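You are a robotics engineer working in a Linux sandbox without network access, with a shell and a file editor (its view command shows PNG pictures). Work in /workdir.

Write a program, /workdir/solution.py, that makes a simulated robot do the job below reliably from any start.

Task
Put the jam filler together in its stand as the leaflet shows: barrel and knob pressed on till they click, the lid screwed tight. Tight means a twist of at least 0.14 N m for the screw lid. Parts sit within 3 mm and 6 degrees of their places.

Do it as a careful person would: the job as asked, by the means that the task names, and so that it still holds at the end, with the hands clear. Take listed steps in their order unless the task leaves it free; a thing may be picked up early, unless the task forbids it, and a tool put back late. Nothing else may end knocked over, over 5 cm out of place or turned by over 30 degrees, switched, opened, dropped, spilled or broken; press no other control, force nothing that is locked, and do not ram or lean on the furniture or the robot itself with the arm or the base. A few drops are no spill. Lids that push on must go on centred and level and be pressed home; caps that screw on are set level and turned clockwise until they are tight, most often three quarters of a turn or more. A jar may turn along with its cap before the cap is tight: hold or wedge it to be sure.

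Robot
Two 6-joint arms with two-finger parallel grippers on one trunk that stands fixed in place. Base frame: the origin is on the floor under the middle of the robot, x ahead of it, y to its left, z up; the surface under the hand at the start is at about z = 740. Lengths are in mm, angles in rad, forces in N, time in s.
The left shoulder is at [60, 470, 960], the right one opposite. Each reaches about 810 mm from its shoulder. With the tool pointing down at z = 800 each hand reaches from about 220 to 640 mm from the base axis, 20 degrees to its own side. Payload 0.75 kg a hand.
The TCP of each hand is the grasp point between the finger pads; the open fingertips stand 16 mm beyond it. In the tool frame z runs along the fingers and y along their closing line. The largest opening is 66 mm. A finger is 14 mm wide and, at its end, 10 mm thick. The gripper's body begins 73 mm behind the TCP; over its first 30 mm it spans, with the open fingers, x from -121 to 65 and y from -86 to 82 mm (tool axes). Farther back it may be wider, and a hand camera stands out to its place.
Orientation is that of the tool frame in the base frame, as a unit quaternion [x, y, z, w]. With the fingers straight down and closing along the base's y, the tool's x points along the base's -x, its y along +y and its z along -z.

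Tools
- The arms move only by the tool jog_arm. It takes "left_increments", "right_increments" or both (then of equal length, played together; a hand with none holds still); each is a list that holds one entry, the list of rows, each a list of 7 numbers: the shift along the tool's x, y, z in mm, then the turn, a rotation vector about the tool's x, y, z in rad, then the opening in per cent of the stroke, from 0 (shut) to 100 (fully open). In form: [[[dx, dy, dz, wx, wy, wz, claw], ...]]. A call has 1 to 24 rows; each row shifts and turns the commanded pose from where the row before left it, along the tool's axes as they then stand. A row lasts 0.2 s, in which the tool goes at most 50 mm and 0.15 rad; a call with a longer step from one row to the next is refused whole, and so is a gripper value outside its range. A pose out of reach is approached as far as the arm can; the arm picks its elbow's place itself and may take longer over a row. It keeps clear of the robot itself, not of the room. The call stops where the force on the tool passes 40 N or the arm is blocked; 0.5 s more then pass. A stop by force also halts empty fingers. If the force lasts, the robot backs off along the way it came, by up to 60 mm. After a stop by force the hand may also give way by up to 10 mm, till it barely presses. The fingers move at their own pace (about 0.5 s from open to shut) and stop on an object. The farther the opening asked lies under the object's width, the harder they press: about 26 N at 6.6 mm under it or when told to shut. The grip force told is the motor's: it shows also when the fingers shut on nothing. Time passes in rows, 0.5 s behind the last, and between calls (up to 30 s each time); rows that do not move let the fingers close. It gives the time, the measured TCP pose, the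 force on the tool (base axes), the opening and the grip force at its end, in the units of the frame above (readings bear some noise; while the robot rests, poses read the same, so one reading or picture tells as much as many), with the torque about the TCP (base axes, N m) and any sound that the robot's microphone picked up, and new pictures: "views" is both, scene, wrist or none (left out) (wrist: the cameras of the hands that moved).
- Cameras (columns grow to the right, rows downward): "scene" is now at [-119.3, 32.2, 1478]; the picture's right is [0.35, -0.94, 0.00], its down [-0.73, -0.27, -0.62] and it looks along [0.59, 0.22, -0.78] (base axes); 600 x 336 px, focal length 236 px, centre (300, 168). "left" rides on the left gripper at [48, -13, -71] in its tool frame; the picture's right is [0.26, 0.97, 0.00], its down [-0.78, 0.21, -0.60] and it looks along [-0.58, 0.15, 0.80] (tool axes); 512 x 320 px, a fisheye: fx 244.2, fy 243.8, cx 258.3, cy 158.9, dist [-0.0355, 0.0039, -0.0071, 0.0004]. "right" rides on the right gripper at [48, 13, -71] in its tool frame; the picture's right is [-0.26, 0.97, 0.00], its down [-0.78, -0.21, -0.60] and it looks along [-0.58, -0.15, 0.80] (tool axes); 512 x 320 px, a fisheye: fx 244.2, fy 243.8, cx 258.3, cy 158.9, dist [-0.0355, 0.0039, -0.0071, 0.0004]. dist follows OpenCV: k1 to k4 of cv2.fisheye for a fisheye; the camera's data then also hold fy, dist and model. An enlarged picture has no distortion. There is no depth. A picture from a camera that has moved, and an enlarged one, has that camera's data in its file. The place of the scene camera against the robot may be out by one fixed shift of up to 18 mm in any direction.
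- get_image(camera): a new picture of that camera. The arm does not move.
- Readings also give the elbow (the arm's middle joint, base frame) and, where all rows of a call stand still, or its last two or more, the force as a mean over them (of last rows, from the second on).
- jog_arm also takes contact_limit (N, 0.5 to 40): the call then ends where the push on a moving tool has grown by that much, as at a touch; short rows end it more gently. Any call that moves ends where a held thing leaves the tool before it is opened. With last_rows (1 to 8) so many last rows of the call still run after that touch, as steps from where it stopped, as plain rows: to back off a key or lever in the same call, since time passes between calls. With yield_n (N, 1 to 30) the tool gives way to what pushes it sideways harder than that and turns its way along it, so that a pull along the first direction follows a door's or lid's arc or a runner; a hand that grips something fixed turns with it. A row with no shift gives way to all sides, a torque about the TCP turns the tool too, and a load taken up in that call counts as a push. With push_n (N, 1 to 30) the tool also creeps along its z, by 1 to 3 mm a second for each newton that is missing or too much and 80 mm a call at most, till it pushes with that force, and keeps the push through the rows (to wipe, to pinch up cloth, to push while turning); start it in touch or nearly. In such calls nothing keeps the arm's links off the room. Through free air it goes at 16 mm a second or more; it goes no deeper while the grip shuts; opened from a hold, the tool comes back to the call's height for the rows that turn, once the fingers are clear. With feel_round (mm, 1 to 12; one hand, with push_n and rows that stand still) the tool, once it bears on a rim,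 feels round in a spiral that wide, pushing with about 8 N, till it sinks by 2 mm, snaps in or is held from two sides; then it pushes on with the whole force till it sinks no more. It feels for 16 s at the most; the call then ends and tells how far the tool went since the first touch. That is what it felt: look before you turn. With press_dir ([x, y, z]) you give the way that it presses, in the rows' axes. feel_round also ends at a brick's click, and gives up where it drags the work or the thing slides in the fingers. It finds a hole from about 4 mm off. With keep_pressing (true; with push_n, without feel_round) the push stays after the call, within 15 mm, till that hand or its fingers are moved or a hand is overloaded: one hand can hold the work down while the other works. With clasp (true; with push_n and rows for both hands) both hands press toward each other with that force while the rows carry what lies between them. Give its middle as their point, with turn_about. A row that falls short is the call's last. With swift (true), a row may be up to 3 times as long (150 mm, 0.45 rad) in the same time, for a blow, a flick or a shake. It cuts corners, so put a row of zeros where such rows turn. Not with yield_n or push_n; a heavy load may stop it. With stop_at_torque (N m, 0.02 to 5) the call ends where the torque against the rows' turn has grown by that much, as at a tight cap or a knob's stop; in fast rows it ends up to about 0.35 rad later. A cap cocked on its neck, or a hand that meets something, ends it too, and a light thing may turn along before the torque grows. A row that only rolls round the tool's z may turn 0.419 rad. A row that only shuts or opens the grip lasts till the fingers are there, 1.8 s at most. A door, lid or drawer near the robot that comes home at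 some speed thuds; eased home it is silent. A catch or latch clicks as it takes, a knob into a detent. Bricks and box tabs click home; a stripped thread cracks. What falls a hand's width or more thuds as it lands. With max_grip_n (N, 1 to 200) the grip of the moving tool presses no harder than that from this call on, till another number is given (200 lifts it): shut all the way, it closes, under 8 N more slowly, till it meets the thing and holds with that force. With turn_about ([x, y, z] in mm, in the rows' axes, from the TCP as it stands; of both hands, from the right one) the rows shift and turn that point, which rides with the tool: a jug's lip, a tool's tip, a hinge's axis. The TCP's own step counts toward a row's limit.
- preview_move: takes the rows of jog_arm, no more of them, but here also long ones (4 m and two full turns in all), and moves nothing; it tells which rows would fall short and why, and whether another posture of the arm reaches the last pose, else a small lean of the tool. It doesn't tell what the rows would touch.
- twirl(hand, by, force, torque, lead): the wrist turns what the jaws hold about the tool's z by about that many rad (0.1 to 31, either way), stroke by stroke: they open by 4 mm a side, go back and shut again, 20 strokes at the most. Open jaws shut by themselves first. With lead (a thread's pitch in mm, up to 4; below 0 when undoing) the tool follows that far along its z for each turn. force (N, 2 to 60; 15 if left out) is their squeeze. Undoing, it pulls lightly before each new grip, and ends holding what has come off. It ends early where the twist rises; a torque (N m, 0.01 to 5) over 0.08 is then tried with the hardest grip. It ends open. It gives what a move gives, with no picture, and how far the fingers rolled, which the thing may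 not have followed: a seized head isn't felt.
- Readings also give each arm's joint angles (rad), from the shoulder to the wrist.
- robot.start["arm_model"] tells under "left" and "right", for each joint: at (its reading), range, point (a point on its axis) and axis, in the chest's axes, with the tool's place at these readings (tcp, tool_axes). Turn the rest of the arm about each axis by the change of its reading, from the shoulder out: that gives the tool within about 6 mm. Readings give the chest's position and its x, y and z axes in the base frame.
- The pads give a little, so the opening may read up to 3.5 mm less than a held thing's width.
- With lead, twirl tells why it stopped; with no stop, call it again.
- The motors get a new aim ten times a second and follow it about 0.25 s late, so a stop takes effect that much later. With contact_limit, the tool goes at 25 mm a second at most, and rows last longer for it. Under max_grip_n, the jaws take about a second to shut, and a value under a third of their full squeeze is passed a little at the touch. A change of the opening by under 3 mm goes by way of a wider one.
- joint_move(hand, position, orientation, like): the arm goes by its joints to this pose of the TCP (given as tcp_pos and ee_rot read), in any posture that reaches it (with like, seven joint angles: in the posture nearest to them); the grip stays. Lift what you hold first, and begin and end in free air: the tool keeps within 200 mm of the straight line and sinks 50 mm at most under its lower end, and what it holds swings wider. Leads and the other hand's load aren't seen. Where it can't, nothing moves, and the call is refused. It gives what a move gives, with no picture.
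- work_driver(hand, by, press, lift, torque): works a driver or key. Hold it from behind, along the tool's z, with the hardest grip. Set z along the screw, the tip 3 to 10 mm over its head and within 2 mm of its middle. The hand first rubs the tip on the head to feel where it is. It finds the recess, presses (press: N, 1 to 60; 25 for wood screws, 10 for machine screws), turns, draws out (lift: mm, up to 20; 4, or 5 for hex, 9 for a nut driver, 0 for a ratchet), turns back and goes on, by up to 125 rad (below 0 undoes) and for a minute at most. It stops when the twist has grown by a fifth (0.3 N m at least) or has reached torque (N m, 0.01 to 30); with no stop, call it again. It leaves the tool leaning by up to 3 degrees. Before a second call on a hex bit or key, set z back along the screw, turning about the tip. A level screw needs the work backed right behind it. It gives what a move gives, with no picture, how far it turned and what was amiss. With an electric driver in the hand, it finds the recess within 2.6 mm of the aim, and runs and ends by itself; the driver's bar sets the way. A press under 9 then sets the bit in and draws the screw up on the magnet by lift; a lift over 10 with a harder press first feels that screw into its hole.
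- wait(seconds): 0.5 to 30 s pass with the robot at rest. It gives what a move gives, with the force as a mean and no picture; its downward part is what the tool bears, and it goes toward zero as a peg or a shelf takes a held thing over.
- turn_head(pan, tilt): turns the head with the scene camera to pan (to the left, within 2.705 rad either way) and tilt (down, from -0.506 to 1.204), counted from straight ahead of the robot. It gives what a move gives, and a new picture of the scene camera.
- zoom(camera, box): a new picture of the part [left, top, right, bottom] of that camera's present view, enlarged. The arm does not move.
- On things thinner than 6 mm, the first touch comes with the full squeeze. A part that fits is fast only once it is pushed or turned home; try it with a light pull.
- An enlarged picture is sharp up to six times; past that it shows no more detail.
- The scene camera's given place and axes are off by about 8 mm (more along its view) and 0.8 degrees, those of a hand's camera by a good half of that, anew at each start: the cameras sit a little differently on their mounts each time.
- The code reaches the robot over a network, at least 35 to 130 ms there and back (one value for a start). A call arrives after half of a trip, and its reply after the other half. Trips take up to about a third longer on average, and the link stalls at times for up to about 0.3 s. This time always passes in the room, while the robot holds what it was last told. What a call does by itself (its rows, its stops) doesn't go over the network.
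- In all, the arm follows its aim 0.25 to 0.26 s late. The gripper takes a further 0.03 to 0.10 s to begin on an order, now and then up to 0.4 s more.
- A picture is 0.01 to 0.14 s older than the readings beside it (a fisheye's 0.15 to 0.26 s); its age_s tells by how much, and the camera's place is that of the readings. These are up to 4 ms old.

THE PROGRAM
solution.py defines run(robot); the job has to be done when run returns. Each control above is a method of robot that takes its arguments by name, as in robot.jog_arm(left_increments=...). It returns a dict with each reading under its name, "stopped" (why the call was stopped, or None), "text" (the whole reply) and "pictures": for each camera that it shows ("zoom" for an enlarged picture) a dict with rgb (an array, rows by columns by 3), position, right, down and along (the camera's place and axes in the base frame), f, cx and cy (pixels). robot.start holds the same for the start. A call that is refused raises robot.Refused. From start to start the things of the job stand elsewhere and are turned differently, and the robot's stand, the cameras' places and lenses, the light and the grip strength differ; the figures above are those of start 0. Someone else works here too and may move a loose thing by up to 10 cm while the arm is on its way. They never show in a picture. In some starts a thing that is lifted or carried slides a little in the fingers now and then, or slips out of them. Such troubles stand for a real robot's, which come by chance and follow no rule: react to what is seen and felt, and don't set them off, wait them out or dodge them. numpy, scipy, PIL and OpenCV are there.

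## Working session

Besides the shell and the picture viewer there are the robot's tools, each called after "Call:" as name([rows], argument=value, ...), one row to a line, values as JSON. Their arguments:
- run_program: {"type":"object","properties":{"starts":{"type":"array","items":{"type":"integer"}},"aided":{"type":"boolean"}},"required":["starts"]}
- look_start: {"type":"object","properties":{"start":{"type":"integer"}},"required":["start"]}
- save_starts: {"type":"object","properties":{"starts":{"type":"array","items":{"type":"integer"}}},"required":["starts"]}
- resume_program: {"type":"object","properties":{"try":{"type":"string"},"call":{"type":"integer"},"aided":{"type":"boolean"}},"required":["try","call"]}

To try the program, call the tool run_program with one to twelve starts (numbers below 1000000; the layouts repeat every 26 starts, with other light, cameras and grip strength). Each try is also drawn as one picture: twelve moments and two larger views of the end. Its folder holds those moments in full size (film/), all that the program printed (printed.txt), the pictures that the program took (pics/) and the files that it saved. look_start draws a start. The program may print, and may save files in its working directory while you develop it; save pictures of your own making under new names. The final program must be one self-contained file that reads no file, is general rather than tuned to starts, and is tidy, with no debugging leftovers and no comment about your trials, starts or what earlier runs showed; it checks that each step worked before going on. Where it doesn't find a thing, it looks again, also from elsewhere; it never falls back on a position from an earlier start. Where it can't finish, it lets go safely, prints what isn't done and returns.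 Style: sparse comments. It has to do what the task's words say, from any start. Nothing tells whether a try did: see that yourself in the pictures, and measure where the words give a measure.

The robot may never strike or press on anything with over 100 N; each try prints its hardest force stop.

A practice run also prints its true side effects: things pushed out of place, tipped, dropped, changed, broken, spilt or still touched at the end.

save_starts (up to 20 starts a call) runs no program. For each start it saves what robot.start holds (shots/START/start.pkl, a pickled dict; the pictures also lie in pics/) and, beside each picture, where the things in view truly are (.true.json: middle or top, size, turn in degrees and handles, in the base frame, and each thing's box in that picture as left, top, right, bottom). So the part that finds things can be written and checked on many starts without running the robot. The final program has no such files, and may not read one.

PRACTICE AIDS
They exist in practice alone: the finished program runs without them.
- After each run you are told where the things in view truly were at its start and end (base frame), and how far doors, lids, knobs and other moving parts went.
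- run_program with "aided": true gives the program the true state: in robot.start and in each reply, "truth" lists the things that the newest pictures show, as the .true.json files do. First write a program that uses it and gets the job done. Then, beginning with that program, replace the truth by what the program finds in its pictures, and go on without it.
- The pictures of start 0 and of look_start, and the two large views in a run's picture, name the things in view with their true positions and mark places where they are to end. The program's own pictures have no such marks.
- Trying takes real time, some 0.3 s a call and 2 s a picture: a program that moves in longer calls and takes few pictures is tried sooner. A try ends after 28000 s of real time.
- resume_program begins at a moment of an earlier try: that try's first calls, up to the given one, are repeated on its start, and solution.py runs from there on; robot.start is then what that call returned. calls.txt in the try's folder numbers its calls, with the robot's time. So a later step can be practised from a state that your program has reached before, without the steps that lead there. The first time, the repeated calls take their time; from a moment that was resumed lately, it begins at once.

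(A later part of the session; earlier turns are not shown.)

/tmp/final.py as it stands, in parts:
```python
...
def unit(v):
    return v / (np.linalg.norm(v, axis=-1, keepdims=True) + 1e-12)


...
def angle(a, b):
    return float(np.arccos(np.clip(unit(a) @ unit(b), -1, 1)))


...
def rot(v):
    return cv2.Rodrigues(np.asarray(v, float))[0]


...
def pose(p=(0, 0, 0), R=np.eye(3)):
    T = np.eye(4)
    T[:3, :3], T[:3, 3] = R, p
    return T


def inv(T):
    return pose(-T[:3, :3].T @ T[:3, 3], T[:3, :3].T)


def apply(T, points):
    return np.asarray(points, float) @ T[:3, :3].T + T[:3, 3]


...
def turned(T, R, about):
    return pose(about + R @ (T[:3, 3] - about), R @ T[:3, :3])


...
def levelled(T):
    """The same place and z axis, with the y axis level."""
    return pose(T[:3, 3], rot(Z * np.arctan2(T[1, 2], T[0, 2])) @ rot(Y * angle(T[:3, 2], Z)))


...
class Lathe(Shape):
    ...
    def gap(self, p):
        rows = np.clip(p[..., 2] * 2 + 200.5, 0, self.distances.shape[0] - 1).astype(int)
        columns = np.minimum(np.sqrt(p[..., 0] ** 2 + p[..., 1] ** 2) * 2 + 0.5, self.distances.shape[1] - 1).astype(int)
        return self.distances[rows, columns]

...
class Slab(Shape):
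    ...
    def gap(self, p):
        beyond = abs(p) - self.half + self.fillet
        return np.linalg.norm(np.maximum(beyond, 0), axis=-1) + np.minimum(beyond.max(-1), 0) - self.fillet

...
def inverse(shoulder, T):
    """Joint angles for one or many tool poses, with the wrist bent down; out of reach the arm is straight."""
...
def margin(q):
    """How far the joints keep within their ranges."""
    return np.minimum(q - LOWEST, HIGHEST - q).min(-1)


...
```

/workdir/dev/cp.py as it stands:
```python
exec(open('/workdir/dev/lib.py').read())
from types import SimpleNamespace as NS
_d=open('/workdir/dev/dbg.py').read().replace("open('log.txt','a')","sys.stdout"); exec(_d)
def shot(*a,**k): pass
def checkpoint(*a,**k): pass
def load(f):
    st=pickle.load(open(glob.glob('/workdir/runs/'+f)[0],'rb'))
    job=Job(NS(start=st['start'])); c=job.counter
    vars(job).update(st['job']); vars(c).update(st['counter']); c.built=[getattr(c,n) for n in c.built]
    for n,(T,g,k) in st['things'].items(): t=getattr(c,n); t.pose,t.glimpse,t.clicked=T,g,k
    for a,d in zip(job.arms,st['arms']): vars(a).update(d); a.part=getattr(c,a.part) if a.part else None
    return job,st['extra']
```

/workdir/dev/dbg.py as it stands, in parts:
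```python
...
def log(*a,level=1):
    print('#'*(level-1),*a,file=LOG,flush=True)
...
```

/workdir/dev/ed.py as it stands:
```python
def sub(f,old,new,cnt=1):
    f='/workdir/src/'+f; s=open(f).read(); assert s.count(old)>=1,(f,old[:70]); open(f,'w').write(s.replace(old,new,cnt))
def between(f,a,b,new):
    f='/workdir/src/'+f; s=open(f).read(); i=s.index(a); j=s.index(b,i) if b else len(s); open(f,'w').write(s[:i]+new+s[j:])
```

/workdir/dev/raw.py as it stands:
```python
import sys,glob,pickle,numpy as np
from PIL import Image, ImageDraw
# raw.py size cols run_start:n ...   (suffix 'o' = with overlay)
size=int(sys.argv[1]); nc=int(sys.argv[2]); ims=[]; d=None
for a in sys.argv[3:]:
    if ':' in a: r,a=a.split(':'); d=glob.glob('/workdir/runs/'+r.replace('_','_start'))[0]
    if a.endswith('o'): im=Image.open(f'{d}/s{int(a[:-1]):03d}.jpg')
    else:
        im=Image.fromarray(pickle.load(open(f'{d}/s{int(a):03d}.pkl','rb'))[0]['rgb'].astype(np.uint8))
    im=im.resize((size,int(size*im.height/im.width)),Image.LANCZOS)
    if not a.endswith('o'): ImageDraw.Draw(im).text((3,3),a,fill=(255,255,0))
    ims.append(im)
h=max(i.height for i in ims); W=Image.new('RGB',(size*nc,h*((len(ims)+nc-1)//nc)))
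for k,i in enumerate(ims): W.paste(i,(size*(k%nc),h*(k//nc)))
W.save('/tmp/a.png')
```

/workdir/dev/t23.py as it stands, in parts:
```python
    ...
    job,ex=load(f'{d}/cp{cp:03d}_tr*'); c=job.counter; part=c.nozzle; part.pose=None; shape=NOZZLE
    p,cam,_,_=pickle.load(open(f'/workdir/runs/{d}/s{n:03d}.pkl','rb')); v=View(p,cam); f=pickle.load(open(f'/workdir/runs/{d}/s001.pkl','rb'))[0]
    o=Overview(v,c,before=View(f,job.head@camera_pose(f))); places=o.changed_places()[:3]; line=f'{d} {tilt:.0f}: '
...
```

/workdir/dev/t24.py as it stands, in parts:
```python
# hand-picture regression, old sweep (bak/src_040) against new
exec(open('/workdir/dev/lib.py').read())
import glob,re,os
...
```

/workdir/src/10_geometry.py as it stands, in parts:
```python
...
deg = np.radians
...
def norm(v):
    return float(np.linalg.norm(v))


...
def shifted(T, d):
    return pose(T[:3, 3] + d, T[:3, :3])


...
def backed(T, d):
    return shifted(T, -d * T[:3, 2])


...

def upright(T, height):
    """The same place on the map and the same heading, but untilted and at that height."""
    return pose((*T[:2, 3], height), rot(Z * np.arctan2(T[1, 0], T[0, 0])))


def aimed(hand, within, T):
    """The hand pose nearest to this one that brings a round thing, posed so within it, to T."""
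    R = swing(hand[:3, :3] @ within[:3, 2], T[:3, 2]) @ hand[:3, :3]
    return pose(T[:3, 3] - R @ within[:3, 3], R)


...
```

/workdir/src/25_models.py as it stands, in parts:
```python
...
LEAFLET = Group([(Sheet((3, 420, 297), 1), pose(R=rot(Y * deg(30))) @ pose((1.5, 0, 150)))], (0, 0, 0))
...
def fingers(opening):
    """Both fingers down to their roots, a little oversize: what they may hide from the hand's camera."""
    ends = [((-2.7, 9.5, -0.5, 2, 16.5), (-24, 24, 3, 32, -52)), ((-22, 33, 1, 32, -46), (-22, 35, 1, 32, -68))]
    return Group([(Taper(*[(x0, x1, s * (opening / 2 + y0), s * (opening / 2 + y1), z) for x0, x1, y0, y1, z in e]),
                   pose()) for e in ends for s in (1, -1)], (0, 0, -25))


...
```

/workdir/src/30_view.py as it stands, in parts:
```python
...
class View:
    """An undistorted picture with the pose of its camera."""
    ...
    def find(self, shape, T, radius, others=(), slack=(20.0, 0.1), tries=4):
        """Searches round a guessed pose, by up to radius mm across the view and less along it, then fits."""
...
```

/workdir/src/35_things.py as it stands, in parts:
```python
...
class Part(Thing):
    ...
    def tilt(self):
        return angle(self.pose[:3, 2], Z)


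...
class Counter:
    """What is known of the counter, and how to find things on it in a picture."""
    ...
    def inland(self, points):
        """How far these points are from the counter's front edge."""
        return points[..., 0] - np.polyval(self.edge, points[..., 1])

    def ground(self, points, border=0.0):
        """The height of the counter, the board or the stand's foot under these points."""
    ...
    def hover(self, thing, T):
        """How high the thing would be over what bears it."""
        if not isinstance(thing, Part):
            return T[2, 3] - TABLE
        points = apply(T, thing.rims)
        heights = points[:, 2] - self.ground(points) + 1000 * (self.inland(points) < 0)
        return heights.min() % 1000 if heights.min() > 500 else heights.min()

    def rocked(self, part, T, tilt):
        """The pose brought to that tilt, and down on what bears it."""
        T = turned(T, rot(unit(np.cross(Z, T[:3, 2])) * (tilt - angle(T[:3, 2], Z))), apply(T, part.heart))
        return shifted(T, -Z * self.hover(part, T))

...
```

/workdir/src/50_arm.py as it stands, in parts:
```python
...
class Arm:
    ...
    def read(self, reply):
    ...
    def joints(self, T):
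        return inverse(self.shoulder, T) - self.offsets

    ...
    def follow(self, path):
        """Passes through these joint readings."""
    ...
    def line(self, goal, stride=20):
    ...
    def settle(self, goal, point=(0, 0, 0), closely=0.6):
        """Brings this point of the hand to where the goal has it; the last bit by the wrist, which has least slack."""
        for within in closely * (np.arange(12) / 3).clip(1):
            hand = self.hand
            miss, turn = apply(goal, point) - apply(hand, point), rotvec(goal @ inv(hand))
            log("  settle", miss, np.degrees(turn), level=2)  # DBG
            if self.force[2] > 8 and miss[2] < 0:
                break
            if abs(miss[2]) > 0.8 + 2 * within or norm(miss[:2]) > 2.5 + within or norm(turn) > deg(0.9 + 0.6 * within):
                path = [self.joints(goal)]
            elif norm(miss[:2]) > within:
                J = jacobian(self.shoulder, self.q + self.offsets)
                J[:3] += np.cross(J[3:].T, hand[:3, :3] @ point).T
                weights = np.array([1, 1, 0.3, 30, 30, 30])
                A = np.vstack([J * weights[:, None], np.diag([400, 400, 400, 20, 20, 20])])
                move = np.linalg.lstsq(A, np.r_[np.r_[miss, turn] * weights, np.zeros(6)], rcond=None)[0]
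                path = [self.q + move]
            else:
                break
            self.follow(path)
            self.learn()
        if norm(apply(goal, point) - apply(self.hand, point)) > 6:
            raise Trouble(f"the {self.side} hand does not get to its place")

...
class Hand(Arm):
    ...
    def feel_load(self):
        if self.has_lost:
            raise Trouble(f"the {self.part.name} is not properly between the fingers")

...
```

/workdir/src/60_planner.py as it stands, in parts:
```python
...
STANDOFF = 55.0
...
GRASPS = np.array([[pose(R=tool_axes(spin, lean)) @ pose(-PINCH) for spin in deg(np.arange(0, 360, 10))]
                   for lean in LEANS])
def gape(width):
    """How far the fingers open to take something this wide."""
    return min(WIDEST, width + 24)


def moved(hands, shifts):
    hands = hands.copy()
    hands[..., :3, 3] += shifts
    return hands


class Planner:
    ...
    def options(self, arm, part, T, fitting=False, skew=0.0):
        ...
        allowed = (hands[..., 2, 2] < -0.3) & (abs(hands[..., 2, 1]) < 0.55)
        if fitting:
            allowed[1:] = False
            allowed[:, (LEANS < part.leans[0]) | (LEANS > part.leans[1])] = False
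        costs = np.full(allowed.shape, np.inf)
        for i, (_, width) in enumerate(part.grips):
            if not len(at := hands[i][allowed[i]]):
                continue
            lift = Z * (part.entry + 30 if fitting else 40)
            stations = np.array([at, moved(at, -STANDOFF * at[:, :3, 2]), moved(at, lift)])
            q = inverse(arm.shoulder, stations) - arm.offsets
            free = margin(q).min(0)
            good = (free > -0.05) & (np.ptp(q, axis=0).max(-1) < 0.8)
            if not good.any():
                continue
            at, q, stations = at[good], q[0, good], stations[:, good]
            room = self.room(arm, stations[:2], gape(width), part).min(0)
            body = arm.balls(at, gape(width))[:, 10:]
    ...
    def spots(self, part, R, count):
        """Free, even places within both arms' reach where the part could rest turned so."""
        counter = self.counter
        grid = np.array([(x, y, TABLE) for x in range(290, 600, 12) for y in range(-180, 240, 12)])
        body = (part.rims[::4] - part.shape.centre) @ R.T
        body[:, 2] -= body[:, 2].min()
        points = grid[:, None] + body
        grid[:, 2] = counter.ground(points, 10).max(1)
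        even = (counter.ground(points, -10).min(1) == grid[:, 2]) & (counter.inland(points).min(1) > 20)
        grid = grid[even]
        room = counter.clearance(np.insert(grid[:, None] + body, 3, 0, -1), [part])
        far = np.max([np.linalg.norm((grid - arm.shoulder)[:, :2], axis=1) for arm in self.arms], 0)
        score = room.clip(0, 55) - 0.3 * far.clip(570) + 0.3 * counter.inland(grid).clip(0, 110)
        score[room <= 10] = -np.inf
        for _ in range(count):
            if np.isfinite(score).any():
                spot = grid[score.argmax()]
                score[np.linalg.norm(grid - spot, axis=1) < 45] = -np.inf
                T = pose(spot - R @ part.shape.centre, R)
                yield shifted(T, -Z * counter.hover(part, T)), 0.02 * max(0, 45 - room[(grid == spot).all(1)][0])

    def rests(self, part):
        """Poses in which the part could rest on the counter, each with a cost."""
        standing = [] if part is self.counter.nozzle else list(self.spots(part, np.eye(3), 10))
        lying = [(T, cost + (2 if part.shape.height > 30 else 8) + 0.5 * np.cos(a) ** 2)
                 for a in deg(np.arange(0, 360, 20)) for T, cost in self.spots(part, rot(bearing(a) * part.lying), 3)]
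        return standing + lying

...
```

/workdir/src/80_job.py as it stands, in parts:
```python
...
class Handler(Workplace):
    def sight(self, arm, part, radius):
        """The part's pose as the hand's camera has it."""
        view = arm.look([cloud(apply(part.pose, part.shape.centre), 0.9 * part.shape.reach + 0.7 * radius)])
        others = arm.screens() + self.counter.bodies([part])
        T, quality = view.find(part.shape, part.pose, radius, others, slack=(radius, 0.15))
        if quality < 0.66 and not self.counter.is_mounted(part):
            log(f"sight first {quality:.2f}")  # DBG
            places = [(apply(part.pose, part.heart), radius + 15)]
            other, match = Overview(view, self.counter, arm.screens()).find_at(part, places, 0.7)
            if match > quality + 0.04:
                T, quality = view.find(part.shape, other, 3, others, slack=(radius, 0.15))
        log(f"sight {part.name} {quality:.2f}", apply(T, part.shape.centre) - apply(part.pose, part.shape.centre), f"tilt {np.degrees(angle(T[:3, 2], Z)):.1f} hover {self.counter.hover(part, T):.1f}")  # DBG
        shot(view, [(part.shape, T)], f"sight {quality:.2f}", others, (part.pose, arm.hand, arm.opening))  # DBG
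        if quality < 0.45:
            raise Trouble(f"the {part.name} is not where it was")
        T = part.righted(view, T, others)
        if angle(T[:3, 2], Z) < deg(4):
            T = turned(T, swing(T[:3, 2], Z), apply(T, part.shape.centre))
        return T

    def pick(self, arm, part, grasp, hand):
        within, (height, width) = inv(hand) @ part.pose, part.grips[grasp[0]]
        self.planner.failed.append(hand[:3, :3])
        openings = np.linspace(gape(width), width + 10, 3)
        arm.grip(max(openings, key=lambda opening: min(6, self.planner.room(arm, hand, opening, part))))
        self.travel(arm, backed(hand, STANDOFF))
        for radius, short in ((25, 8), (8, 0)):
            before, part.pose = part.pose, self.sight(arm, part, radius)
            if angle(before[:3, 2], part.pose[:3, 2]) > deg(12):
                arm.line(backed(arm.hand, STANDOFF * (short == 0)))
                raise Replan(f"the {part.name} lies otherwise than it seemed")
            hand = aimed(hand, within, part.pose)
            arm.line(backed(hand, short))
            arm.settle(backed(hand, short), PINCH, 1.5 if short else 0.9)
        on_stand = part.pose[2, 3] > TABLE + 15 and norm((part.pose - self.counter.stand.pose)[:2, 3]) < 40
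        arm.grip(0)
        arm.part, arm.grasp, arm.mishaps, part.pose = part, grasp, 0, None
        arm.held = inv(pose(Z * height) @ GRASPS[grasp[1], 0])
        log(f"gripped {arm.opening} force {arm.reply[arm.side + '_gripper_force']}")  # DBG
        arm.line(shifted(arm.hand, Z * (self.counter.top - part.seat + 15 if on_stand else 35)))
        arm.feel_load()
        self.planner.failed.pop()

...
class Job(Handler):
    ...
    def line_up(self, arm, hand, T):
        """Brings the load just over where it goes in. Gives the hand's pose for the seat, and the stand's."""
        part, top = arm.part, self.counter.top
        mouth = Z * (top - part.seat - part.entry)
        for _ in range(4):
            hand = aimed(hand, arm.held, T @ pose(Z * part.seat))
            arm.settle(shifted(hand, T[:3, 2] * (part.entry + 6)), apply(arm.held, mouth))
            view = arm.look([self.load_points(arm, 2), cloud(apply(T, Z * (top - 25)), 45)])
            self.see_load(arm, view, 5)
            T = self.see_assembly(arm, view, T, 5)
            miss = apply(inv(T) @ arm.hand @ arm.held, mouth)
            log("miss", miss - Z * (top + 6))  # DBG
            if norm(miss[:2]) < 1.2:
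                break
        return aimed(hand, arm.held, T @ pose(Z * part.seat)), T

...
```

```bash
cd /workdir; for s in 176 177 178 179 180 181 182 183; do echo "== $s"; grep -h "NOTE drop\|TROUBLE\|REPLAN\|SEEK" runs/042_start$s/log.txt | cut -c1-95 | sed 's/ TROUBLE the/ T:/; s/is not properly between the fingers/lost/' | uniq -c | awk '{$1=$1};1' | grep -v SEEK | tr '\n' ';' | cut -c1-1300; echo; done
```

```text
== 176
1 NOTE drop nozzle [422.1 45.9 839.3];1 T: nozzle lost;1 NOTE drop barrel [339.6 235. 835.5];1 T: barrel lost;1 NOTE drop piston [ 412.7 -233.9 1023.8];1 T: piston lost;1 T: right arm was stopped (stopped in row 1 (right hand): the force on the tool passed;1 T: right hand does not get to its place;1 NOTE drop lid [323.4 66.5 790.3];1 T: lid lost;1 NOTE drop collar [539. 267.3 937.7];1 T: collar lost;2 REPLAN the collar lies otherwise than it seemed;1 T: collar is not where it was;1 REPLAN the collar lies otherwise than it seemed;

== 177
1 NOTE drop nozzle [515.6 46.9 848.5];2 T: nozzle lost;1 NOTE drop barrel [530.3 386.3 841.3];1 T: barrel lost;1 T: barrel is not where it was;1 NOTE drop piston [ 566.2 -104.6 918.2];1 T: piston lost;1 REPLAN the piston has turned in the fingers;1 T: right arm was stopped (stopped (right hand): the held thing left the tool; the com;1 T: piston is not to be seen;1 T: piston is not to be seen;1 T: piston is not to be seen;1 T: piston is not to be seen;1 T: piston is not to be seen;1 T: piston is not to be seen;

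== 178
1 NOTE drop nozzle [497.4 -64.6 881.9];1 T: nozzle lost;1 TROUBLE no hand can bring the nozzle to the stand;1 TROUBLE no hand can bring the nozzle to the stand;1 TROUBLE no hand can bring the nozzle to the stand;1 TROUBLE no hand can bring the nozzle to the stand;1 TROUBLE no hand can bring the nozzle to the stand;1 TROUBLE no hand can bring the nozzle to the stand;1 TROUBLE no hand can bring the nozzle to the stand;

== 179
1 NOTE drop nozzle [ 436.7 -190.9 917.7];1 T: nozzle lost;1 NOTE drop barrel [426.3 54. 846.6];1 T: barrel lost;1 NOTE drop piston [ 366.2 -179.5 1045.1];1 T: piston lost;1 NOTE drop lid [407.1 221.9 840.5];1 T: lid lost;1 NOTE drop collar [355. 217. 816.5];1 T: collar lost;1 NOTE drop knob [459.8 161.8 796.2];1 T: knob lost;

== 180
1 NOTE drop nozzle [395.5 315.6 837.6];1 T: nozzle lost;1 NOTE drop barrel [381.3 82.8 892.1];1 T: barrel lost;1 NOTE drop piston [406. -67.7 994.7];1 T: piston lost;1 T: piston is not to be seen;1 T: piston is not to be seen;1 T: piston is not to be seen;1 T: piston is not to be seen;1 T: piston is not to be seen;1 T: piston is not to be seen;1 T: piston is not to be seen;

== 181
1 NOTE drop piston [ 469.4 -101.9 981.6];1 T: piston lost;1 NOTE drop lid [374.2 132. 810.4];1 T: lid lost;1 NOTE drop collar [383.5 21.1 804.1];1 T: collar lost;

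== 182
1 NOTE drop nozzle [540.4 311. 847.5];1 T: nozzle lost;1 NOTE drop barrel [382.8 57.7 853.7];1 T: barrel lost;1 T: barrel is not where it was;1 T: barrel is not where it was;1 T: barrel is not where it was;1 T: barrel is not where it was;1 T: barrel is not where it was;1 T: barrel is not where it was;1 T: barrel is not where it was;

== 183
1 NOTE drop nozzle [534.5 420. 849.4];1 T: nozzle lost;2 T: left arm cannot follow a straight way;1 T: left arm was stopped (stopped (left hand): the held thing left the tool; the comma;1 NOTE drop barrel [409.8 115.6 842.3];1 T: barrel lost;1 NOTE drop lid [ 460.3 -112.7 1022.9];1 T: lid lost;1 NOTE drop collar [407.8 208.3 830.5];1 T: collar lost;
```

```bash
cd /workdir; grep -v '^#' runs/042_start178/log.txt | tail -42 | cut -c1-170
```

```text
 SEEK nozzle right [ 624.3 -227.5  760. ]
 survey nozzle 0.67 (array([655.4,  59.3, 758.9]), 67)
 TROUBLE no hand can bring the nozzle to the stand
 checkpoint trouble 262
 survey board 0.80 [485.7 199.  742.9]
 survey stand 0.75 [ 553.9 -187.1  740.2]
 survey knob 0.85 (array([496.9,  15.3, 751.6]), 1)
 survey collar 0.80 (array([561.3, 113.1, 755.2]), 1)
 survey piston 0.80 (array([458.1, 433.9, 753.6]), 97)
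 survey lid 0.77 (array([349.4, 311.7, 751.1]), 0)
 survey nozzle 0.49 None
   on the stand? 0.32 [ 552.3 -188.9  756.9]
 survey barrel 0.72 (array([626.8, 374.4, 763. ]), 90)
 SEEK nozzle left [624.  60. 760.]
 survey nozzle 0.54 (array([656.4,  74.5, 757.4]), 69)
 SEEK nozzle left [644. 106. 760.]
 survey nozzle 0.51 (array([656. ,  75.1, 758.1]), 68)
 SEEK nozzle left [638.  12. 760.]
 survey nozzle 0.45 None
 SEEK nozzle left [368. 112. 760.]
 survey nozzle 0.44 None
 SEEK nozzle right [ 624.3 -227.5  760. ]
 survey nozzle 0.65 (array([656.4,  57.6, 759.1]), 67)
 TROUBLE no hand can bring the nozzle to the stand
 checkpoint trouble 297
 Traceback (most recent call last):
  File "solution.py", line 1931, in run
    job.work()
    ~~~~~~~~^^
  File "solution.py", line 1909, in work
    self.install(part)
    ~~~~~~~~~~~~^^^^^^
  File "solution.py", line 1881, in install
    self.advance(part)
    ~~~~~~~~~~~~^^^^^^
  File "solution.py", line 1853, in advance
    arm, grasp, start, end, rest = self.planner.plan(part, any(arm.part and arm.mishaps > 1 for arm in self.arms))
                                   ~~~~~~~~~~~~~~~~~^^^^^^^^^^^^^^^^^^^^^^^^^^^^^^^^^^^^^^^^^^^^^^^^^^^^^^^^^^^^^^
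  File "solution.py", line 1298, in plan
    raise Trouble(f"no hand can bring the {part.name} to the stand")
<run_path>.Trouble: no hand can bring the nozzle to the stand
```

```bash
cd /workdir; grep -v '^#' runs/042_start183/log.txt | grep -n -B9 -A2 "straight way\|left the tool" | grep -v "survey [^n]" | cut -c1-170 | head -60; echo =====; grep -v '^#' runs/042_start177/log.txt | grep -B14 -A4 "turned in the" | grep -v "survey [^p]" | cut -c1-170; echo ====;  grep -B8 -A3 "force on the tool" runs/042_start176/log.txt | cut -c1-200;  grep -A8 "plan piston" runs/042_start176/log.txt | grep -v '^#' | cut -c1-150 | sed -n 8,40p
```

```text
44- plan nozzle: left grip 0 lean 40 cost 3.0+4.1+0.0 None
45- sight nozzle 0.71 [1.8 3.9 0.8] tilt 69.4 hover 1.2
46- sight nozzle 0.77 [ 0.1 -0.1  0.2] tilt 69.7 hover 1.7
47- gripped 51.0 force 22.2
48-   tight route -3.8917999454826386
49- NOTE refused [-0.1  0.8  0.4  0.1  1.4  2.9] [-0.6  0.8  0.4  0.1  1.4  1.4]
50- NOTE refused [-0.6  0.8  0.4  0.1  1.4  1.4] [-1.   0.8  0.4  0.1  1.5 -0.1]
51- load 0.80 [-7.4  1.6  8. ] [ 0.4 -5.5  0.3]
52- assembly 0.76 [11.7 -3.7 -1.4] tilt 0.2
53: TROUBLE the left arm cannot follow a straight way
54- checkpoint trouble 107
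62- plan nozzle: left grip 0 lean 40 cost 0.0+4.1+0.0 None
63- load 0.80 [-0.4  0.2 -0.1] [ 0.2 -0.   0.4]
64- assembly 0.76 [12.  -3.9 -1. ] tilt 0.2
65: TROUBLE the left arm cannot follow a straight way
66- checkpoint trouble 122
--
74- plan nozzle: left grip 0 lean 40 cost 0.0+1.6+11.3 (array([350. , -98.5, 743.2]), array([0. , 0.9, 0.3]))
75- load 0.75 [ 3.1 -1.3  5.4] [ 0.2 -0.5 -0.1]
76-   lowered to -0.9 [ 0.7 -0.8] [-1.9  3.6  4.8]
77-   press 0 0.0 [ 0.  -0.8] [-0.6  1.3  0.7] -1.76 -0.07 
78- checkpoint nozzle 150
79- plan nozzle: left grip 0 lean 40 cost 1.6+4.1+0.0 None
80- sight nozzle 0.74 [ 0.7 -1.3 -1. ] tilt 69.6 hover -1.0
81- sight nozzle 0.72 [-0.1  0.5  0.2] tilt 69.5 hover -0.9
82- gripped 50.5 force 21.8
83: TROUBLE the left arm was stopped (stopped (left hand): the held thing left the tool; the commanded pose is now the measured one)
84- checkpoint trouble 162
=====
 sight first 0.59
 sight piston 0.59 [ 0.3 -0.8  3.7] tilt 97.8 hover 0.3
 gripped 8.7 force 32.8
 load 0.61 [ 1.5 -0.4 -1.6] [-0.  -2.   0.1]
   lowered to -0.4 [1.1 2.1] [-0.4  0.1  8.8]
   press 0 0.2 [0.6 0.4] [-3.5 -5.2  3. ] -0.85 -0.03 
 checkpoint piston 393
 plan piston: right grip 0 lean 70 cost 1.7+2.3+4.7 (array([290.,   0., 740.]), array([0., 0., 1.]))
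 sight first 0.53
 sight piston 0.53 [3.9 2.6 4.8] tilt 96.4 hover 2.8
 sight first 0.56
 sight piston 0.56 [-0.2  1.6  0.2] tilt 93.2 hover 0.5
 gripped 7.9 force 33.3
 load 0.82 [-28.3  -0.4  42.6] [  0.2 -27.4  -0. ]
 REPLAN the piston has turned in the fingers
 plan piston: right grip 0 lean 40 cost 0.0+0.8+4.7 (array([422., -60., 740.]), array([0., 0., 1.]))
 HEARD thud, thud
 TROUBLE the right arm was stopped (stopped (right hand): the held thing left the tool; the commanded pose is now the measured one)
 checkpoint trouble 415
====
 sight piston 0.68 [-3.2 -1.3  1.5] tilt 95.5 hover -1.2
#    [s53]
#   settle [-0.6 -0.4 -1. ] [-0.1  0.1 -0. ]
 sight piston 0.72 [-0.1 -0.1 -4.1] tilt 99.3 hover -2.3
#    [s54]
#   settle [-1.6  0.3 -3.4] [-0.1  0.4  0.2]
#   settle [-1.6  0.1 -3.3] [-0.1 -0.  -0. ]
#   settle [-2.  -0.1 -3.2] [-0.3 -0.1  0.4]
 TROUBLE the right arm was stopped (stopped in row 1 (right hand): the force on the tool passed its limit at 40 N (the readings are from after the stop); the commanded pose is now the measured one)
 checkpoint trouble 368
 survey board 0.80 [439.7 136.9 755.5]
 survey stand 0.63 [ 397.6 -261.2  745.4]
 sight piston 0.78 [-4.1 -3.6 -1.7] tilt 1.0 hover -2.0
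 sight first 0.66
 sight piston 0.66 [-0.2  0.8 -0.5] tilt 1.0 hover -2.5
 gripped 8.3 force 33.2
--
 plan piston: right grip 2 lean 120 cost 9.0+1.1+14.4 (array([301.7,  -8.1, 761.3]), array([ 0.9, -0.5, -0.2]))
 sight piston 0.68 [-3.7 -1.8 -2.7] tilt 98.1 hover -1.4
 sight first 0.62
 sight piston 0.62 [-0.5 -0.1 -0.3] tilt 98.7 hover -1.3
--
 plan piston: right grip 0 lean 70 cost 2.3+2.5+4.5 (array([ 398., -108.,  740.]), array([0., 0., 1.]))
 sight piston 0.68 [-3.2 -1.3  1.5] tilt 95.5 hover -1.2
 sight piston 0.72 [-0.1 -0.1 -4.1] tilt 99.3 hover -2.3
--
 plan piston: right grip 0 lean -60 cost 2.2+3.3+4.5 (array([314., -36., 740.]), array([0., 0., 1.]))
 sight first 0.64
 sight piston 0.64 [-4.9  4.9 -3.8] tilt 96.7 hover -4.4
 sight piston 0.75 [ 0.9 -1.1  0.8] tilt 97.2 hover -3.2
--
 plan piston: right grip 0 lean 10 cost 0.0+1.5+0.0 None
 sight piston 0.76 [ 2.2  1.4 -1.9] tilt 1.0 hover -2.2
 sight piston 0.76 [-0.7  0.6  0.1] tilt 1.0 hover -2.1
 gripped 8.3 force 33.5
```

```bash
cd /workdir; cat > dev/t25.py <<'E'
import glob,re
for f in sorted(glob.glob('runs/03[4-9]*/log.txt')+glob.glob('runs/04*/log.txt')):
    L=[l for l in open(f).read().split('\n')]; out=None
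    for i,l in enumerate(L):
        if l.startswith(' plan '):
            if out and 's(' in out: print(out)
            m=re.match(r' plan piston: (\w+) grip (\d) lean (-?\d+) cost ([\d.]+)',l); out=m and f'{f[5:17]} {m[1][0]}{m[2]}/{m[3]} c{m[4]}'
        if not out: continue
        m=re.match(r' sight piston ([\d.]+) .* tilt ([\d.]+) hover (-?[\d.]+)',l)
        if m and float(m[2])>60: out+=f' s({m[1]} t{float(m[2]):.0f} h{float(m[3]):.0f} {L[i+1].split("[")[-1][:-1]})'
        if l.startswith(' gripped'): out+=' g'+l.split()[1]
        m=re.match(r' load ([\d.]+) \[(.*)\] \[(.*)\]',l)
        if m and ' L' not in out: out+=f' L{float(m[3].split()[1]):.0f}'
        if 'TROUBLE' in l or 'REPLAN' in l: out+=' '+l[1:45]
E
python3 dev/t25.py
```

```text
034_start112 l2/120 c3.2 s(0.70 t82 h-1 s42) s(0.64 t82 h-0 s43) g8.3 L0
034_start112 r0/70 c2.4 s(0.78 t101 h0 s45) s(0.64 t101 h1 s46) g8.4 L-3
035_start117 r1/120 c0.7 s(0.57 t99 h-3 s41) s(0.61 t99 h-2 s42) g8.5 L3
035_start117 l0/70 c2.2 s(0.79 t99 h3 s44) s(0.78 t99 h3 s45) g8.7 L-0
035_start118 l1/110 c0.5 s(0.69 t93 h-1 s36) s(0.66 t93 h-0 s37) g8.8 L1
035_start118 r0/70 c2.2 s(0.68 t94 h-8 s39) s(0.78 t98 h-2 s40) g8.8 TROUBLE the right arm was stopped (stopped (
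035_start118 l1/70 c2.6 s(0.54 t92 h-5 s42) s(0.62 t91 h-3 s43) g8.5 L-1
035_start120 l0/70 c1.1 s(0.59 t86 h1 s50) s(0.64 t93 h-2 s51) g8.5 L1
035_start122 r1/-50 c6.5 s(0.72 t97 h-0 s51) s(0.71 t98 h1 s52) g8.3 L-0
035_start124 r1/-100 c0.4 s(0.66 t96 h-4 s50) s(0.60 t97 h-3 s51) g8.8 L-2
035_start124 r0/70 c2.1 s(0.57 t93 h-2 s53) s(0.59 t98 h-3 s54) g8.7 L-1
035_start126 l0/70 c1.7 s(0.79 t99 h1 s47) s(0.75 t98 h0 s48) g8.6 TROUBLE the piston is not properly between t
035_start126 l1/70 c1.3 s(0.50 t91 h-2 s50) s(0.61 t92 h-2 s51) g8.6 L-2
036_start134 l2/110 c1.1 s(0.76 t108 h-3 s37) s(0.69 t109 h-2 s38) g8.6 L0
036_start134 l0/70 c1.9 s(0.65 t100 h-2 s40) s(0.74 t100 h-2 s41) g8.5 L-2
036_start138 l2/120 c3.2 s(0.69 t82 h-1 s35) s(0.60 t82 h-1 s36) g8.6 L1
036_start138 r0/70 c2.5 s(0.84 t99 h5 s38) s(0.72 t99 h4 s39) g8.6 L-1
040_start152 l0/70 c1.4 s(0.81 t99 h-0 s37) s(0.75 t99 h-1 s38) TROUBLE the left arm was stopped (stopped in
040_start152 l0/-60 c1.2 s(0.63 t98 h-2 s40) s(0.69 t98 h-1 s41) g8.8 L-1
040_start160 l2/110 c1.0 s(0.76 t108 h-3 s35) s(0.70 t109 h-3 s36) g8.5 L-1
040_start160 l0/70 c1.9 s(0.71 t99 h-2 s38) s(0.76 t99 h-3 s39) g8.7 L-2
041_start164 l2/120 c3.0 s(0.69 t82 h-0 s42) s(0.60 t82 h1 s43) g8.8 L0
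041_start164 r0/70 c2.3 s(0.62 t90 h5 s45) s(0.78 t99 h3 s46) g8.6 L-2
042_start176 r2/120 c9.0 s(0.68 t98 h-1 s50) s(0.62 t99 h-1 s51) g8.7 L1
042_start176 r0/70 c2.3 s(0.68 t96 h-1 s53) s(0.72 t99 h-2 s54) TROUBLE the right arm was stopped (stopped i
042_start176 r0/-60 c2.2 s(0.64 t97 h-4 s57) s(0.75 t97 h-3 s58) g8.7 L-2
042_start177 r0/-100 c0.2 s(0.61 t102 h-4 s51) s(0.59 t98 h0 s52) g8.7 L-2
042_start177 r0/70 c1.7 s(0.53 t96 h3 s54) s(0.56 t93 h0 s55) g7.9 L-27 REPLAN the piston has turned in the fingers
042_start179 r2/110 c1.8 s(0.70 t90 h-2 s50) s(0.61 t91 h-2 s51) g8.5 L4
042_start179 l0/70 c2.0 s(0.68 t95 h-3 s53) s(0.68 t96 h-2 s54) g8.5 L2
042_start181 r1/-90 c0.4 s(0.70 t98 h0 s41) s(0.74 t99 h0 s42) g8.8 L-2
042_start181 r0/70 c1.7 s(0.78 t99 h1 s44) s(0.72 t99 h1 s45) g8.5 L-1
```

```bash
cd /workdir; python3 dev/raw.py 420 3 042_177:54o 55o 56o 042_176:53o 54o 58o
```

```text
(no output)
```

View /tmp/a.png

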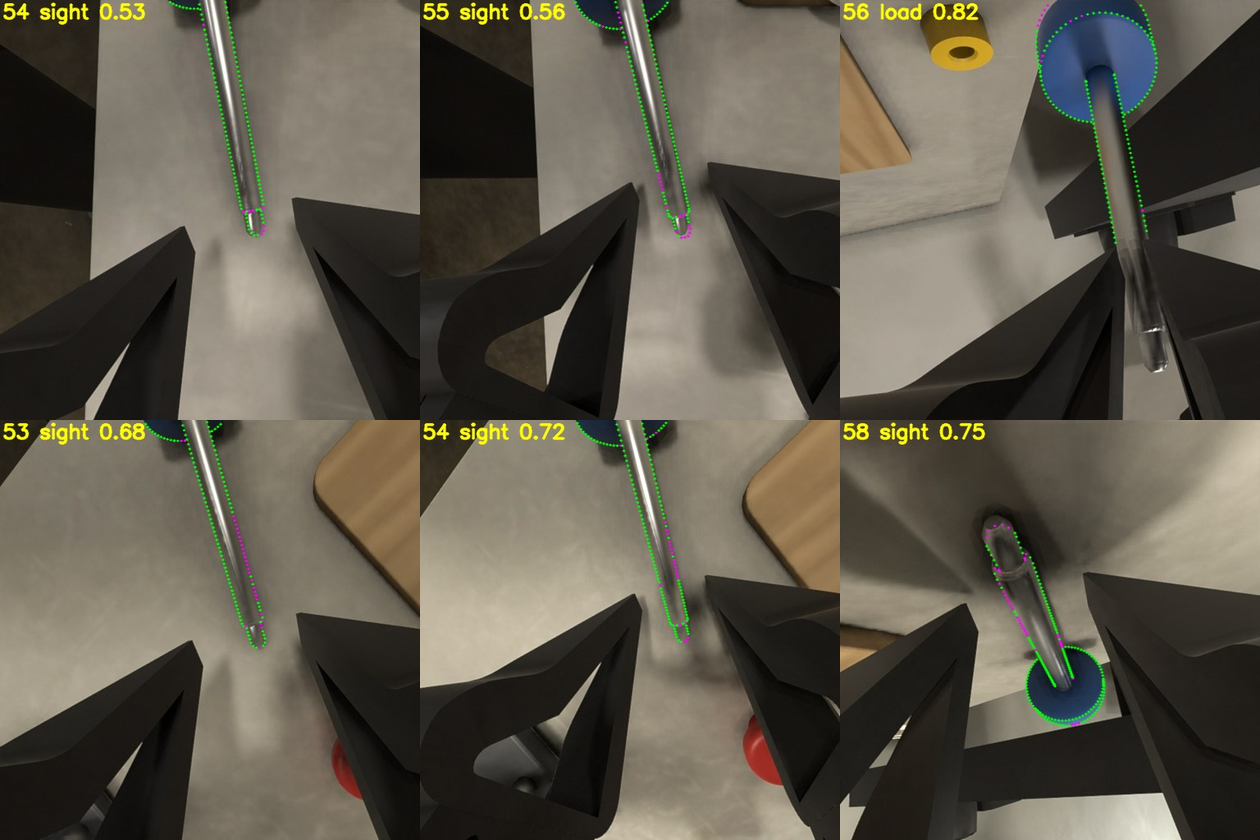

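```bash
cd /workdir; export OMP_NUM_THREADS=1; cat > dev/t26.py <<'E'
exec(open('/workdir/dev/lib.py').read())
import re,os
def log(*a,**k): pass
c=Counter()
for f in sorted(glob.glob('runs/03[5-9]*/log.txt')+glob.glob('runs/04*/log.txt'))[int(sys.argv[1])::2]:
    L=open(f).read().split('\n'); d=os.path.dirname(f); out=''
    for i,l in enumerate(L):
        m=re.match(r' sight (piston) ([\d.]+) .* tilt ([\d.]+) hover (-?[\d.]+)',l)
        if l.startswith(' plan') and out: print(d[5:],out,flush=True); out=''
        if not m or abs(float(m[3])-99)>14: continue
        n=int(L[i+1].split('[s')[-1][:-1]); part=getattr(c,m[1])
        pic,cam,ex,text=pickle.load(open(f'{d}/s{n:03d}.pkl','rb')); v=View(pic,cam); oth=[(fingers(ex[2]),ex[1])]
        T,q=v.find(part.shape,ex[0],25,oth,slack=(25,0.15)); tilt=angle(T[:3,2],Z)
        F=turned(T,rot(unit(np.cross(Z,T[:3,2]))*(part.lying-tilt)),apply(T,part.heart))
        F,q2=v.find(part.shape,F,8,oth,slack=(25,(0.01,0.01,0.15)))
        g=lambda T: apply(T,86*Z)[2]-740
        out+=f' | s{n} q{q:.2f} t{np.degrees(tilt):.0f} z{g(T):.0f} -> q{q2:.2f} t{np.degrees(angle(F[:3,2],Z)):.0f} z{g(F):.0f}'
E
(python3 dev/t26.py 0 > /tmp/a.txt & python3 dev/t26.py 1 > /tmp/b.txt; wait); sort /tmp/a.txt /tmp/b.txt
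```

```text
035_start117  | s41 q0.57 t99 z5 -> q0.57 t99 z5 | s42 q0.63 t99 z6 -> q0.63 t99 z6
035_start117  | s44 q0.79 t99 z11 -> q0.79 t99 z11 | s45 q0.78 t99 z11 -> q0.78 t99 z11
035_start118  | s36 q0.69 t93 z15 -> q0.51 t98 z12 | s37 q0.66 t93 z15 -> q0.48 t98 z15
035_start118  | s39 q0.83 t99 z6 -> q0.83 t99 z6 | s40 q0.74 t98 z6 -> q0.72 t99 z6
035_start118  | s42 q0.54 t92 z12 -> q0.42 t98 z2 | s43 q0.62 t91 z15 -> q0.45 t99 z9
035_start120  | s50 q0.59 t85 z27 -> q0.36 t99 z-1 | s51 q0.64 t93 z13 -> q0.42 t99 z6
035_start122  | s51 q0.72 t97 z11 -> q0.73 t98 z9 | s52 q0.70 t98 z10 -> q0.71 t98 z10
035_start124  | s50 q0.66 t96 z8 -> q0.63 t99 z6 | s51 q0.57 t97 z7 -> q0.60 t99 z5
035_start124  | s53 q0.61 t98 z6 -> q0.60 t99 z5 | s54 q0.59 t98 z6 -> q0.59 t99 z5
035_start126  | s47 q0.79 t99 z9 -> q0.79 t99 z9 | s48 q0.75 t98 z9 -> q0.75 t99 z9
035_start126  | s50 q0.50 t91 z16 -> q0.40 t99 z8 | s51 q0.61 t92 z15 -> q0.46 t98 z10
036_start134  | s37 q0.76 t108 z-7 -> q0.44 t100 z-4 | s38 q0.69 t109 z-7 -> q0.29 t100 z6
036_start134  | s40 q0.65 t100 z15 -> q0.64 t99 z17 | s41 q0.74 t100 z15 -> q0.73 t99 z16
036_start138  | s38 q0.84 t99 z12 -> q0.83 t99 z12 | s39 q0.72 t99 z12 -> q0.72 t99 z12
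040_start152  | s37 q0.81 t99 z8 -> q0.81 t99 z8 | s38 q0.75 t99 z7 -> q0.74 t99 z7
040_start152  | s40 q0.63 t98 z7 -> q0.63 t99 z6 | s41 q0.72 t99 z7 -> q0.73 t99 z7
040_start160  | s35 q0.76 t108 z-8 -> q0.38 t99 z-5 | s36 q0.70 t109 z-8 -> q0.28 t100 z6
040_start160  | s38 q0.71 t99 z6 -> q0.71 t99 z6 | s39 q0.76 t99 z6 -> q0.76 t99 z6
041_start164  | s45 q0.53 t95 z18 -> q0.80 t99 z12 | s46 q0.78 t99 z11 -> q0.78 t99 z11
042_start176  | s50 q0.68 t98 z7 -> q0.68 t99 z7 | s51 q0.60 t99 z7 -> q0.60 t99 z7
042_start176  | s53 q0.68 t95 z11 -> q0.67 t99 z6 | s54 q0.72 t99 z5 -> q0.72 t99 z5
042_start176  | s57 q0.64 t97 z6 -> q0.66 t99 z4 | s58 q0.74 t96 z8 -> q0.73 t98 z5
042_start177  | s51 q0.61 t102 z4 -> q0.58 t100 z6 | s52 q0.61 t98 z10 -> q0.63 t99 z9
042_start177  | s54 q0.53 t96 z14 -> q0.53 t99 z11 | s55 q0.56 t93 z16 -> q0.48 t99 z10
042_start179  | s50 q0.70 t90 z16 -> q0.46 t98 z8 | s51 q0.61 t91 z17 -> q0.36 t99 z7
042_start179  | s53 q0.28 t93 z24 -> q0.29 t99 z11 | s54 q0.68 t96 z10 -> q0.74 t99 z5
042_start181  | s41 q0.70 t99 z9 -> q0.70 t99 z8 | s42 q0.74 t99 z8 -> q0.74 t99 z8
042_start181  | s44 q0.78 t99 z9 -> q0.78 t99 z9 | s45 q0.72 t99 z9 -> q0.72 t99 z9
```

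```bash
cd /workdir; export OMP_NUM_THREADS=1; cat > dev/x.py <<'E'
exec(open('/workdir/dev/cp.py').read())
job,ex=load('042_start178/cp297*'); c=job.counter; p=c.nozzle; pl=job.planner
print(p.pose[:3,3],p.pose[:3,2],c.leaflet.pose[:3,3],c.leaflet.pose[:3,0]); print('gap',LEAFLET.gap(apply(inv(c.leaflet.pose)@p.pose,p.rims)).min())
T=levelled(p.pose)
for arm in job.arms:
  for i,(h,w) in enumerate(p.grips):
    hands=(pose(apply(T,Z*h),T[:3,:3])@GRASPS).reshape(-1,4,4); hands=hands[(hands[:,2,2]<-0.3)&(abs(hands[:,2,1])<0.55)]
    st=np.array([hands,moved(hands,-STANDOFF*hands[:,:3,2]),moved(hands,Z*40)]); q=inverse(arm.shoulder,st)-arm.offsets; free=margin(q).min(0)
    room=pl.room(arm,st[:2],gape(w),p).min(0); ok=free>-0.05
    print(arm.side,i,len(hands),ok.sum(),'best free',free.max(),'room',room[ok].max() if ok.any() else None, room.max())
E
python3 dev/x.py; ls runs/042_start178/*.jpg | tail -3
```

```text
[663.9  94.4 742.8] [-0.2 -0.9  0.4] [671.1  18.4 745.2] [1. 0. 0.]
gap 2.2986566619599422
right 0 196 0 best free -0.2237984253448212 room None 2.945337016321938
right 1 196 0 best free -0.2237984253448212 room None -5.976326929607929
left 0 196 0 best free -0.16531233473053364 room None 2.945337016321938
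left 1 196 0 best free -0.08844641776480433 room None -5.976326929607929
runs/042_start178/s050.jpg
runs/042_start178/s051.jpg
runs/042_start178/s052.jpg
```

```bash
cd /workdir; cat > /tmp/e.py <<'E'
exec(open('/workdir/dev/ed.py').read())
f='10_geometry.py'
sub(f,'''def upright(T, height):''','''def tilted(T, tilt, about):
    """The pose turned about that point of its own till it has that tilt."""
    return turned(T, rot(unit(np.cross(Z, T[:3, 2])) * (tilt - angle(T[:3, 2], Z))), apply(T, about))


def upright(T, height):''')
f='35_things.py'
sub(f,'''        T = turned(T, rot(unit(np.cross(Z, T[:3, 2])) * (tilt - angle(T[:3, 2], Z))), apply(T, part.heart))
''','''        T = tilted(T, tilt, part.heart)
''')
f='80_job.py'
sub(f,'''        log(f"sight {part.name} {quality:.2f}", apply''','''        if abs(angle(T[:3, 2], Z) - part.lying) < deg(14) and np.ptp(self.counter.ground(apply(T, part.rims))) == 0:
            flat, match = view.find(part.shape, tilted(T, part.lying, part.heart), 8, others, (radius, (0.01, 0.01, 0.15)))
            log(f"  flat {match:.2f} free {quality:.2f} tilt {np.degrees(angle(T[:3, 2], Z)):.1f}")  # DBG
            if match > quality - 0.1:
                T, quality = flat, max(match, quality)
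        log(f"sight {part.name} {quality:.2f}", apply''')
sub(f,'''            hand = aimed(hand, within, part.pose)
            arm.line(backed(hand, short))
''','''            hand = aimed(hand, within, part.pose)
            sunk = apply(part.pose, part.rims)[:, 2].min() + 1 - apply(hand, ((-2, 0, 16), (8.5, 0, 16)))[:, 2].min()
            log(f"  sunk {sunk:.1f}", level=2)  # DBG
            hand = shifted(hand, Z * max(0, sunk))
            arm.line(backed(hand, short))
''')
sub(f,'''        hand = aimed(hand, arm.held, T @ pose(Z * part.seat))
        arm.line(shifted(hand, clear))
        try:''','''        self.planner.failed.append(hand[:3, :3])
        hand = aimed(hand, arm.held, T @ pose(Z * part.seat))
        arm.line(shifted(hand, clear))
        self.planner.failed.pop()
        try:''')
f='50_arm.py'
sub(f,'''            log("  settle", miss, np.degrees(turn), level=2)  # DBG
            if self.force[2] > 8 and miss[2] < 0:
                break
''','''            log("  settle", miss, np.degrees(turn), self.force, level=2)  # DBG
            if self.force[2] > 8 and miss[2] < -1:
                log("NOTE touch", miss, self.force)  # DBG
                self.bias = np.zeros(6)
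                self.follow([self.joints(shifted(goal, Z * (0.5 - miss[2])))])
                break
''')
sub(f,'''        if norm(apply(goal, point) - apply(self.hand, point)) > 6:''','''        if norm(apply(goal, point) - apply(self.hand, point)) > 7:''')
f='60_planner.py'
sub(f,'''            lift = Z * (part.entry + 30 if fitting else 40)
''','''            lift = Z * (part.entry + 30) + 12 * unit((T[:3, 3] - arm.shoulder) * (1, 1, 0)) if fitting else Z * 40
''')
between(f,'''        score = room.clip(0, 55)''','''    def rests(''','''        inland = counter.inland(grid).clip(0, 110)
        score = np.where(room > 10, room.clip(0, 55) - 0.3 * far.clip(570) + 0.3 * inland, -np.inf)
        cost = 0.02 * (45 - room).clip(0) + 0.015 * (110 - inland)
        for _ in range(count):
            if np.isfinite(score).any():
                i = score.argmax()
                score[np.linalg.norm(grid - grid[i], axis=1) < 45] = -np.inf
                T = pose(grid[i] - R @ part.shape.centre, R)
                yield shifted(T, -Z * counter.hover(part, T)), cost[i]

''')
E
python3 /tmp/e.py; cat dev/t9.py; cat dev/t12.py
```

```text
exec(open('/workdir/dev/lib.py').read())
from types import SimpleNamespace as NS
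W=pickle.load(open('/workdir/dev/worlds.pkl','rb'))
st=pickle.load(open('/workdir/shots/0/start.pkl','rb')); arms=[Hand(NS(start=st),s) for s in ('right','left')]
lines=[]
def log(*a,**k): lines.append(a[0])
def case(seed,mode):
    rng=np.random.default_rng(seed); s=seed%26; c=Counter(); c.edge=W[s][0]
    for n,T in W[s][1].items(): getattr(c,n).pose=T.copy()
    k=rng.choice(6,p=[.45,.15,.1,.1,.1,.1]) if mode=='move' else rng.integers(6); part=c.parts[k]
    for p in c.parts[:k]: c.built.append(p); p.pose=c.seat(p)
    for _ in range(500):
        T=part.pose; cen=apply(T,part.shape.centre); R=T[:3,:3]
        if k==0 or mode=='drop': R=rot(Z*rng.uniform(0,7))@rot(X*rng.choice([np.pi if k not in(2,4) else 0,part.lying]))
        elif 0.1<part.tilt<0.8: R=np.eye(3)
        d=bearing(rng.uniform(0,7))*rng.uniform(30,100)
        T=pose(cen+d-R@part.shape.centre,R); T=shifted(T,-Z*c.hover(part,T)); P=apply(T,part.rims)
        if c.inland(P).min()>5 and np.ptp(c.ground(P,2))==0 and c.clearance(np.insert(P,3,0,-1),[part])>6 and c.is_free(part,T,np.array([-120,0,1478.])): break
    part.pose=T; return s,c,part
def chain_of(c,part):
    pl=Planner(c,arms); out=''
    for k in range(6):
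        try: arm,grip,a,b,rest=pl.plan(part)
        except Trouble as e: return out+'FAIL'
        w=lines[-1].split(); out+=f"{arm.side[0].upper()}{w[4]}:{w[6]}({w[8].rsplit('+',1)[0]})"
        if rest is None: return out
        out+='~' if rest[2,2]<0.9 else '>'
        part.pose=c.rocked(part,rest,part.lying if rest[2,2]<0.7 else 0)
    return out+'LOOP'
if __name__=='__main__':
    mode=sys.argv[1]; seeds=range(*map(int,sys.argv[2].split('-'))) if '-' in sys.argv[2] else map(int,sys.argv[2:])
    for seed in seeds:
        s,c,part=case(seed,mode); d=f"{seed} L{s} {part.name} {np.round(apply(part.pose,part.shape.centre)[:2])} t{np.degrees(part.tilt):.0f} ax{np.round(part.pose[:2,2],1)}"
        print(d,chain_of(c,part),flush=True)
exec(open('/workdir/dev/t9.py').read().split("if __name__")[0])
def dropped(seed):
    rng=np.random.default_rng(seed); s=seed%26; c=Counter(); c.edge=W[s][0]
    for n,T in W[s][1].items(): getattr(c,n).pose=T.copy()
    k=rng.integers(6); part=c.parts[k]
    for p in c.parts[:k]: c.built.append(p); p.pose=c.seat(p)
    home=apply(part.pose,part.shape.centre); part.pose=None
    for _ in range(500):
        u=rng.uniform(0,0.85); cen=home+u*(c.stand.pose[:3,3]-home)
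        rolls=rng.random()<(0.75,0.5,0.7,0.2,0.25,0.35)[k]
        tilt=(part.lying if rng.random()<(0.9,1,1,0.1,0.1,0.7)[k] else np.pi*(k in(0,3,5))*(rng.random()<0.5 or k==0)) if rolls or k==0 else 0
        R=rot(Z*rng.uniform(0,7))@rot(X*tilt); way=bearing(rng.uniform(0,7)); good=None
        for d in np.arange(0,rng.uniform(30,170) if rolls else 1,2):
            T=pose(cen+d*way-R@part.shape.centre,R); T=shifted(T,-Z*(apply(T,part.rims)[:,2]-c.ground(apply(T,part.rims))).min()); P=apply(T,part.rims)
            if c.inland(apply(T,part.heart))<0: return s,c,part,'floor'
            g=c.ground(P)
            if c.clearance(np.insert(P+Z,3,0,-1),[part])<0.5 or (good is not None and g.max()>gm+3): break
            if np.ptp(g)==0: good=T; gm=g.max()
        if good is not None: break
    part.pose=good; P=apply(good,part.rims)
    near=[t.name for t in c.placed([part,c.board]) if t.shape.gap(apply(inv(t.pose),P)).min()<25]
    return s,c,part,('foot' if c.ground(P).max()>TABLE+10 else '+'.join(n for n in near if n in('leaflet','stand')) or ('part' if near else 'free'))
if __name__=='__main__':
    full=len(sys.argv)>2
    for seed in (range(*map(int,sys.argv[1].split('-'))) if '-' in sys.argv[1] else map(int,sys.argv[1].split(','))):
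        s,c,part,kind=dropped(seed)
        if kind=='floor': print(seed,part.name,kind,'FAIL'); continue
        pl=Planner(c,arms); best=min(pl.options(a,part,part.pose)[0].min() for a in arms)
        print(seed,part.name,kind,'FAIL' if np.isinf(best) else 'STRAIN' if best>14 else 'ok',f"{best:.0f} L{s} {np.round(apply(part.pose,part.shape.centre)[:2])} t{np.degrees(part.tilt):.0f} ax{np.round(part.pose[:2,2],1)}",chain_of(c,part) if full else '',flush=True)
```

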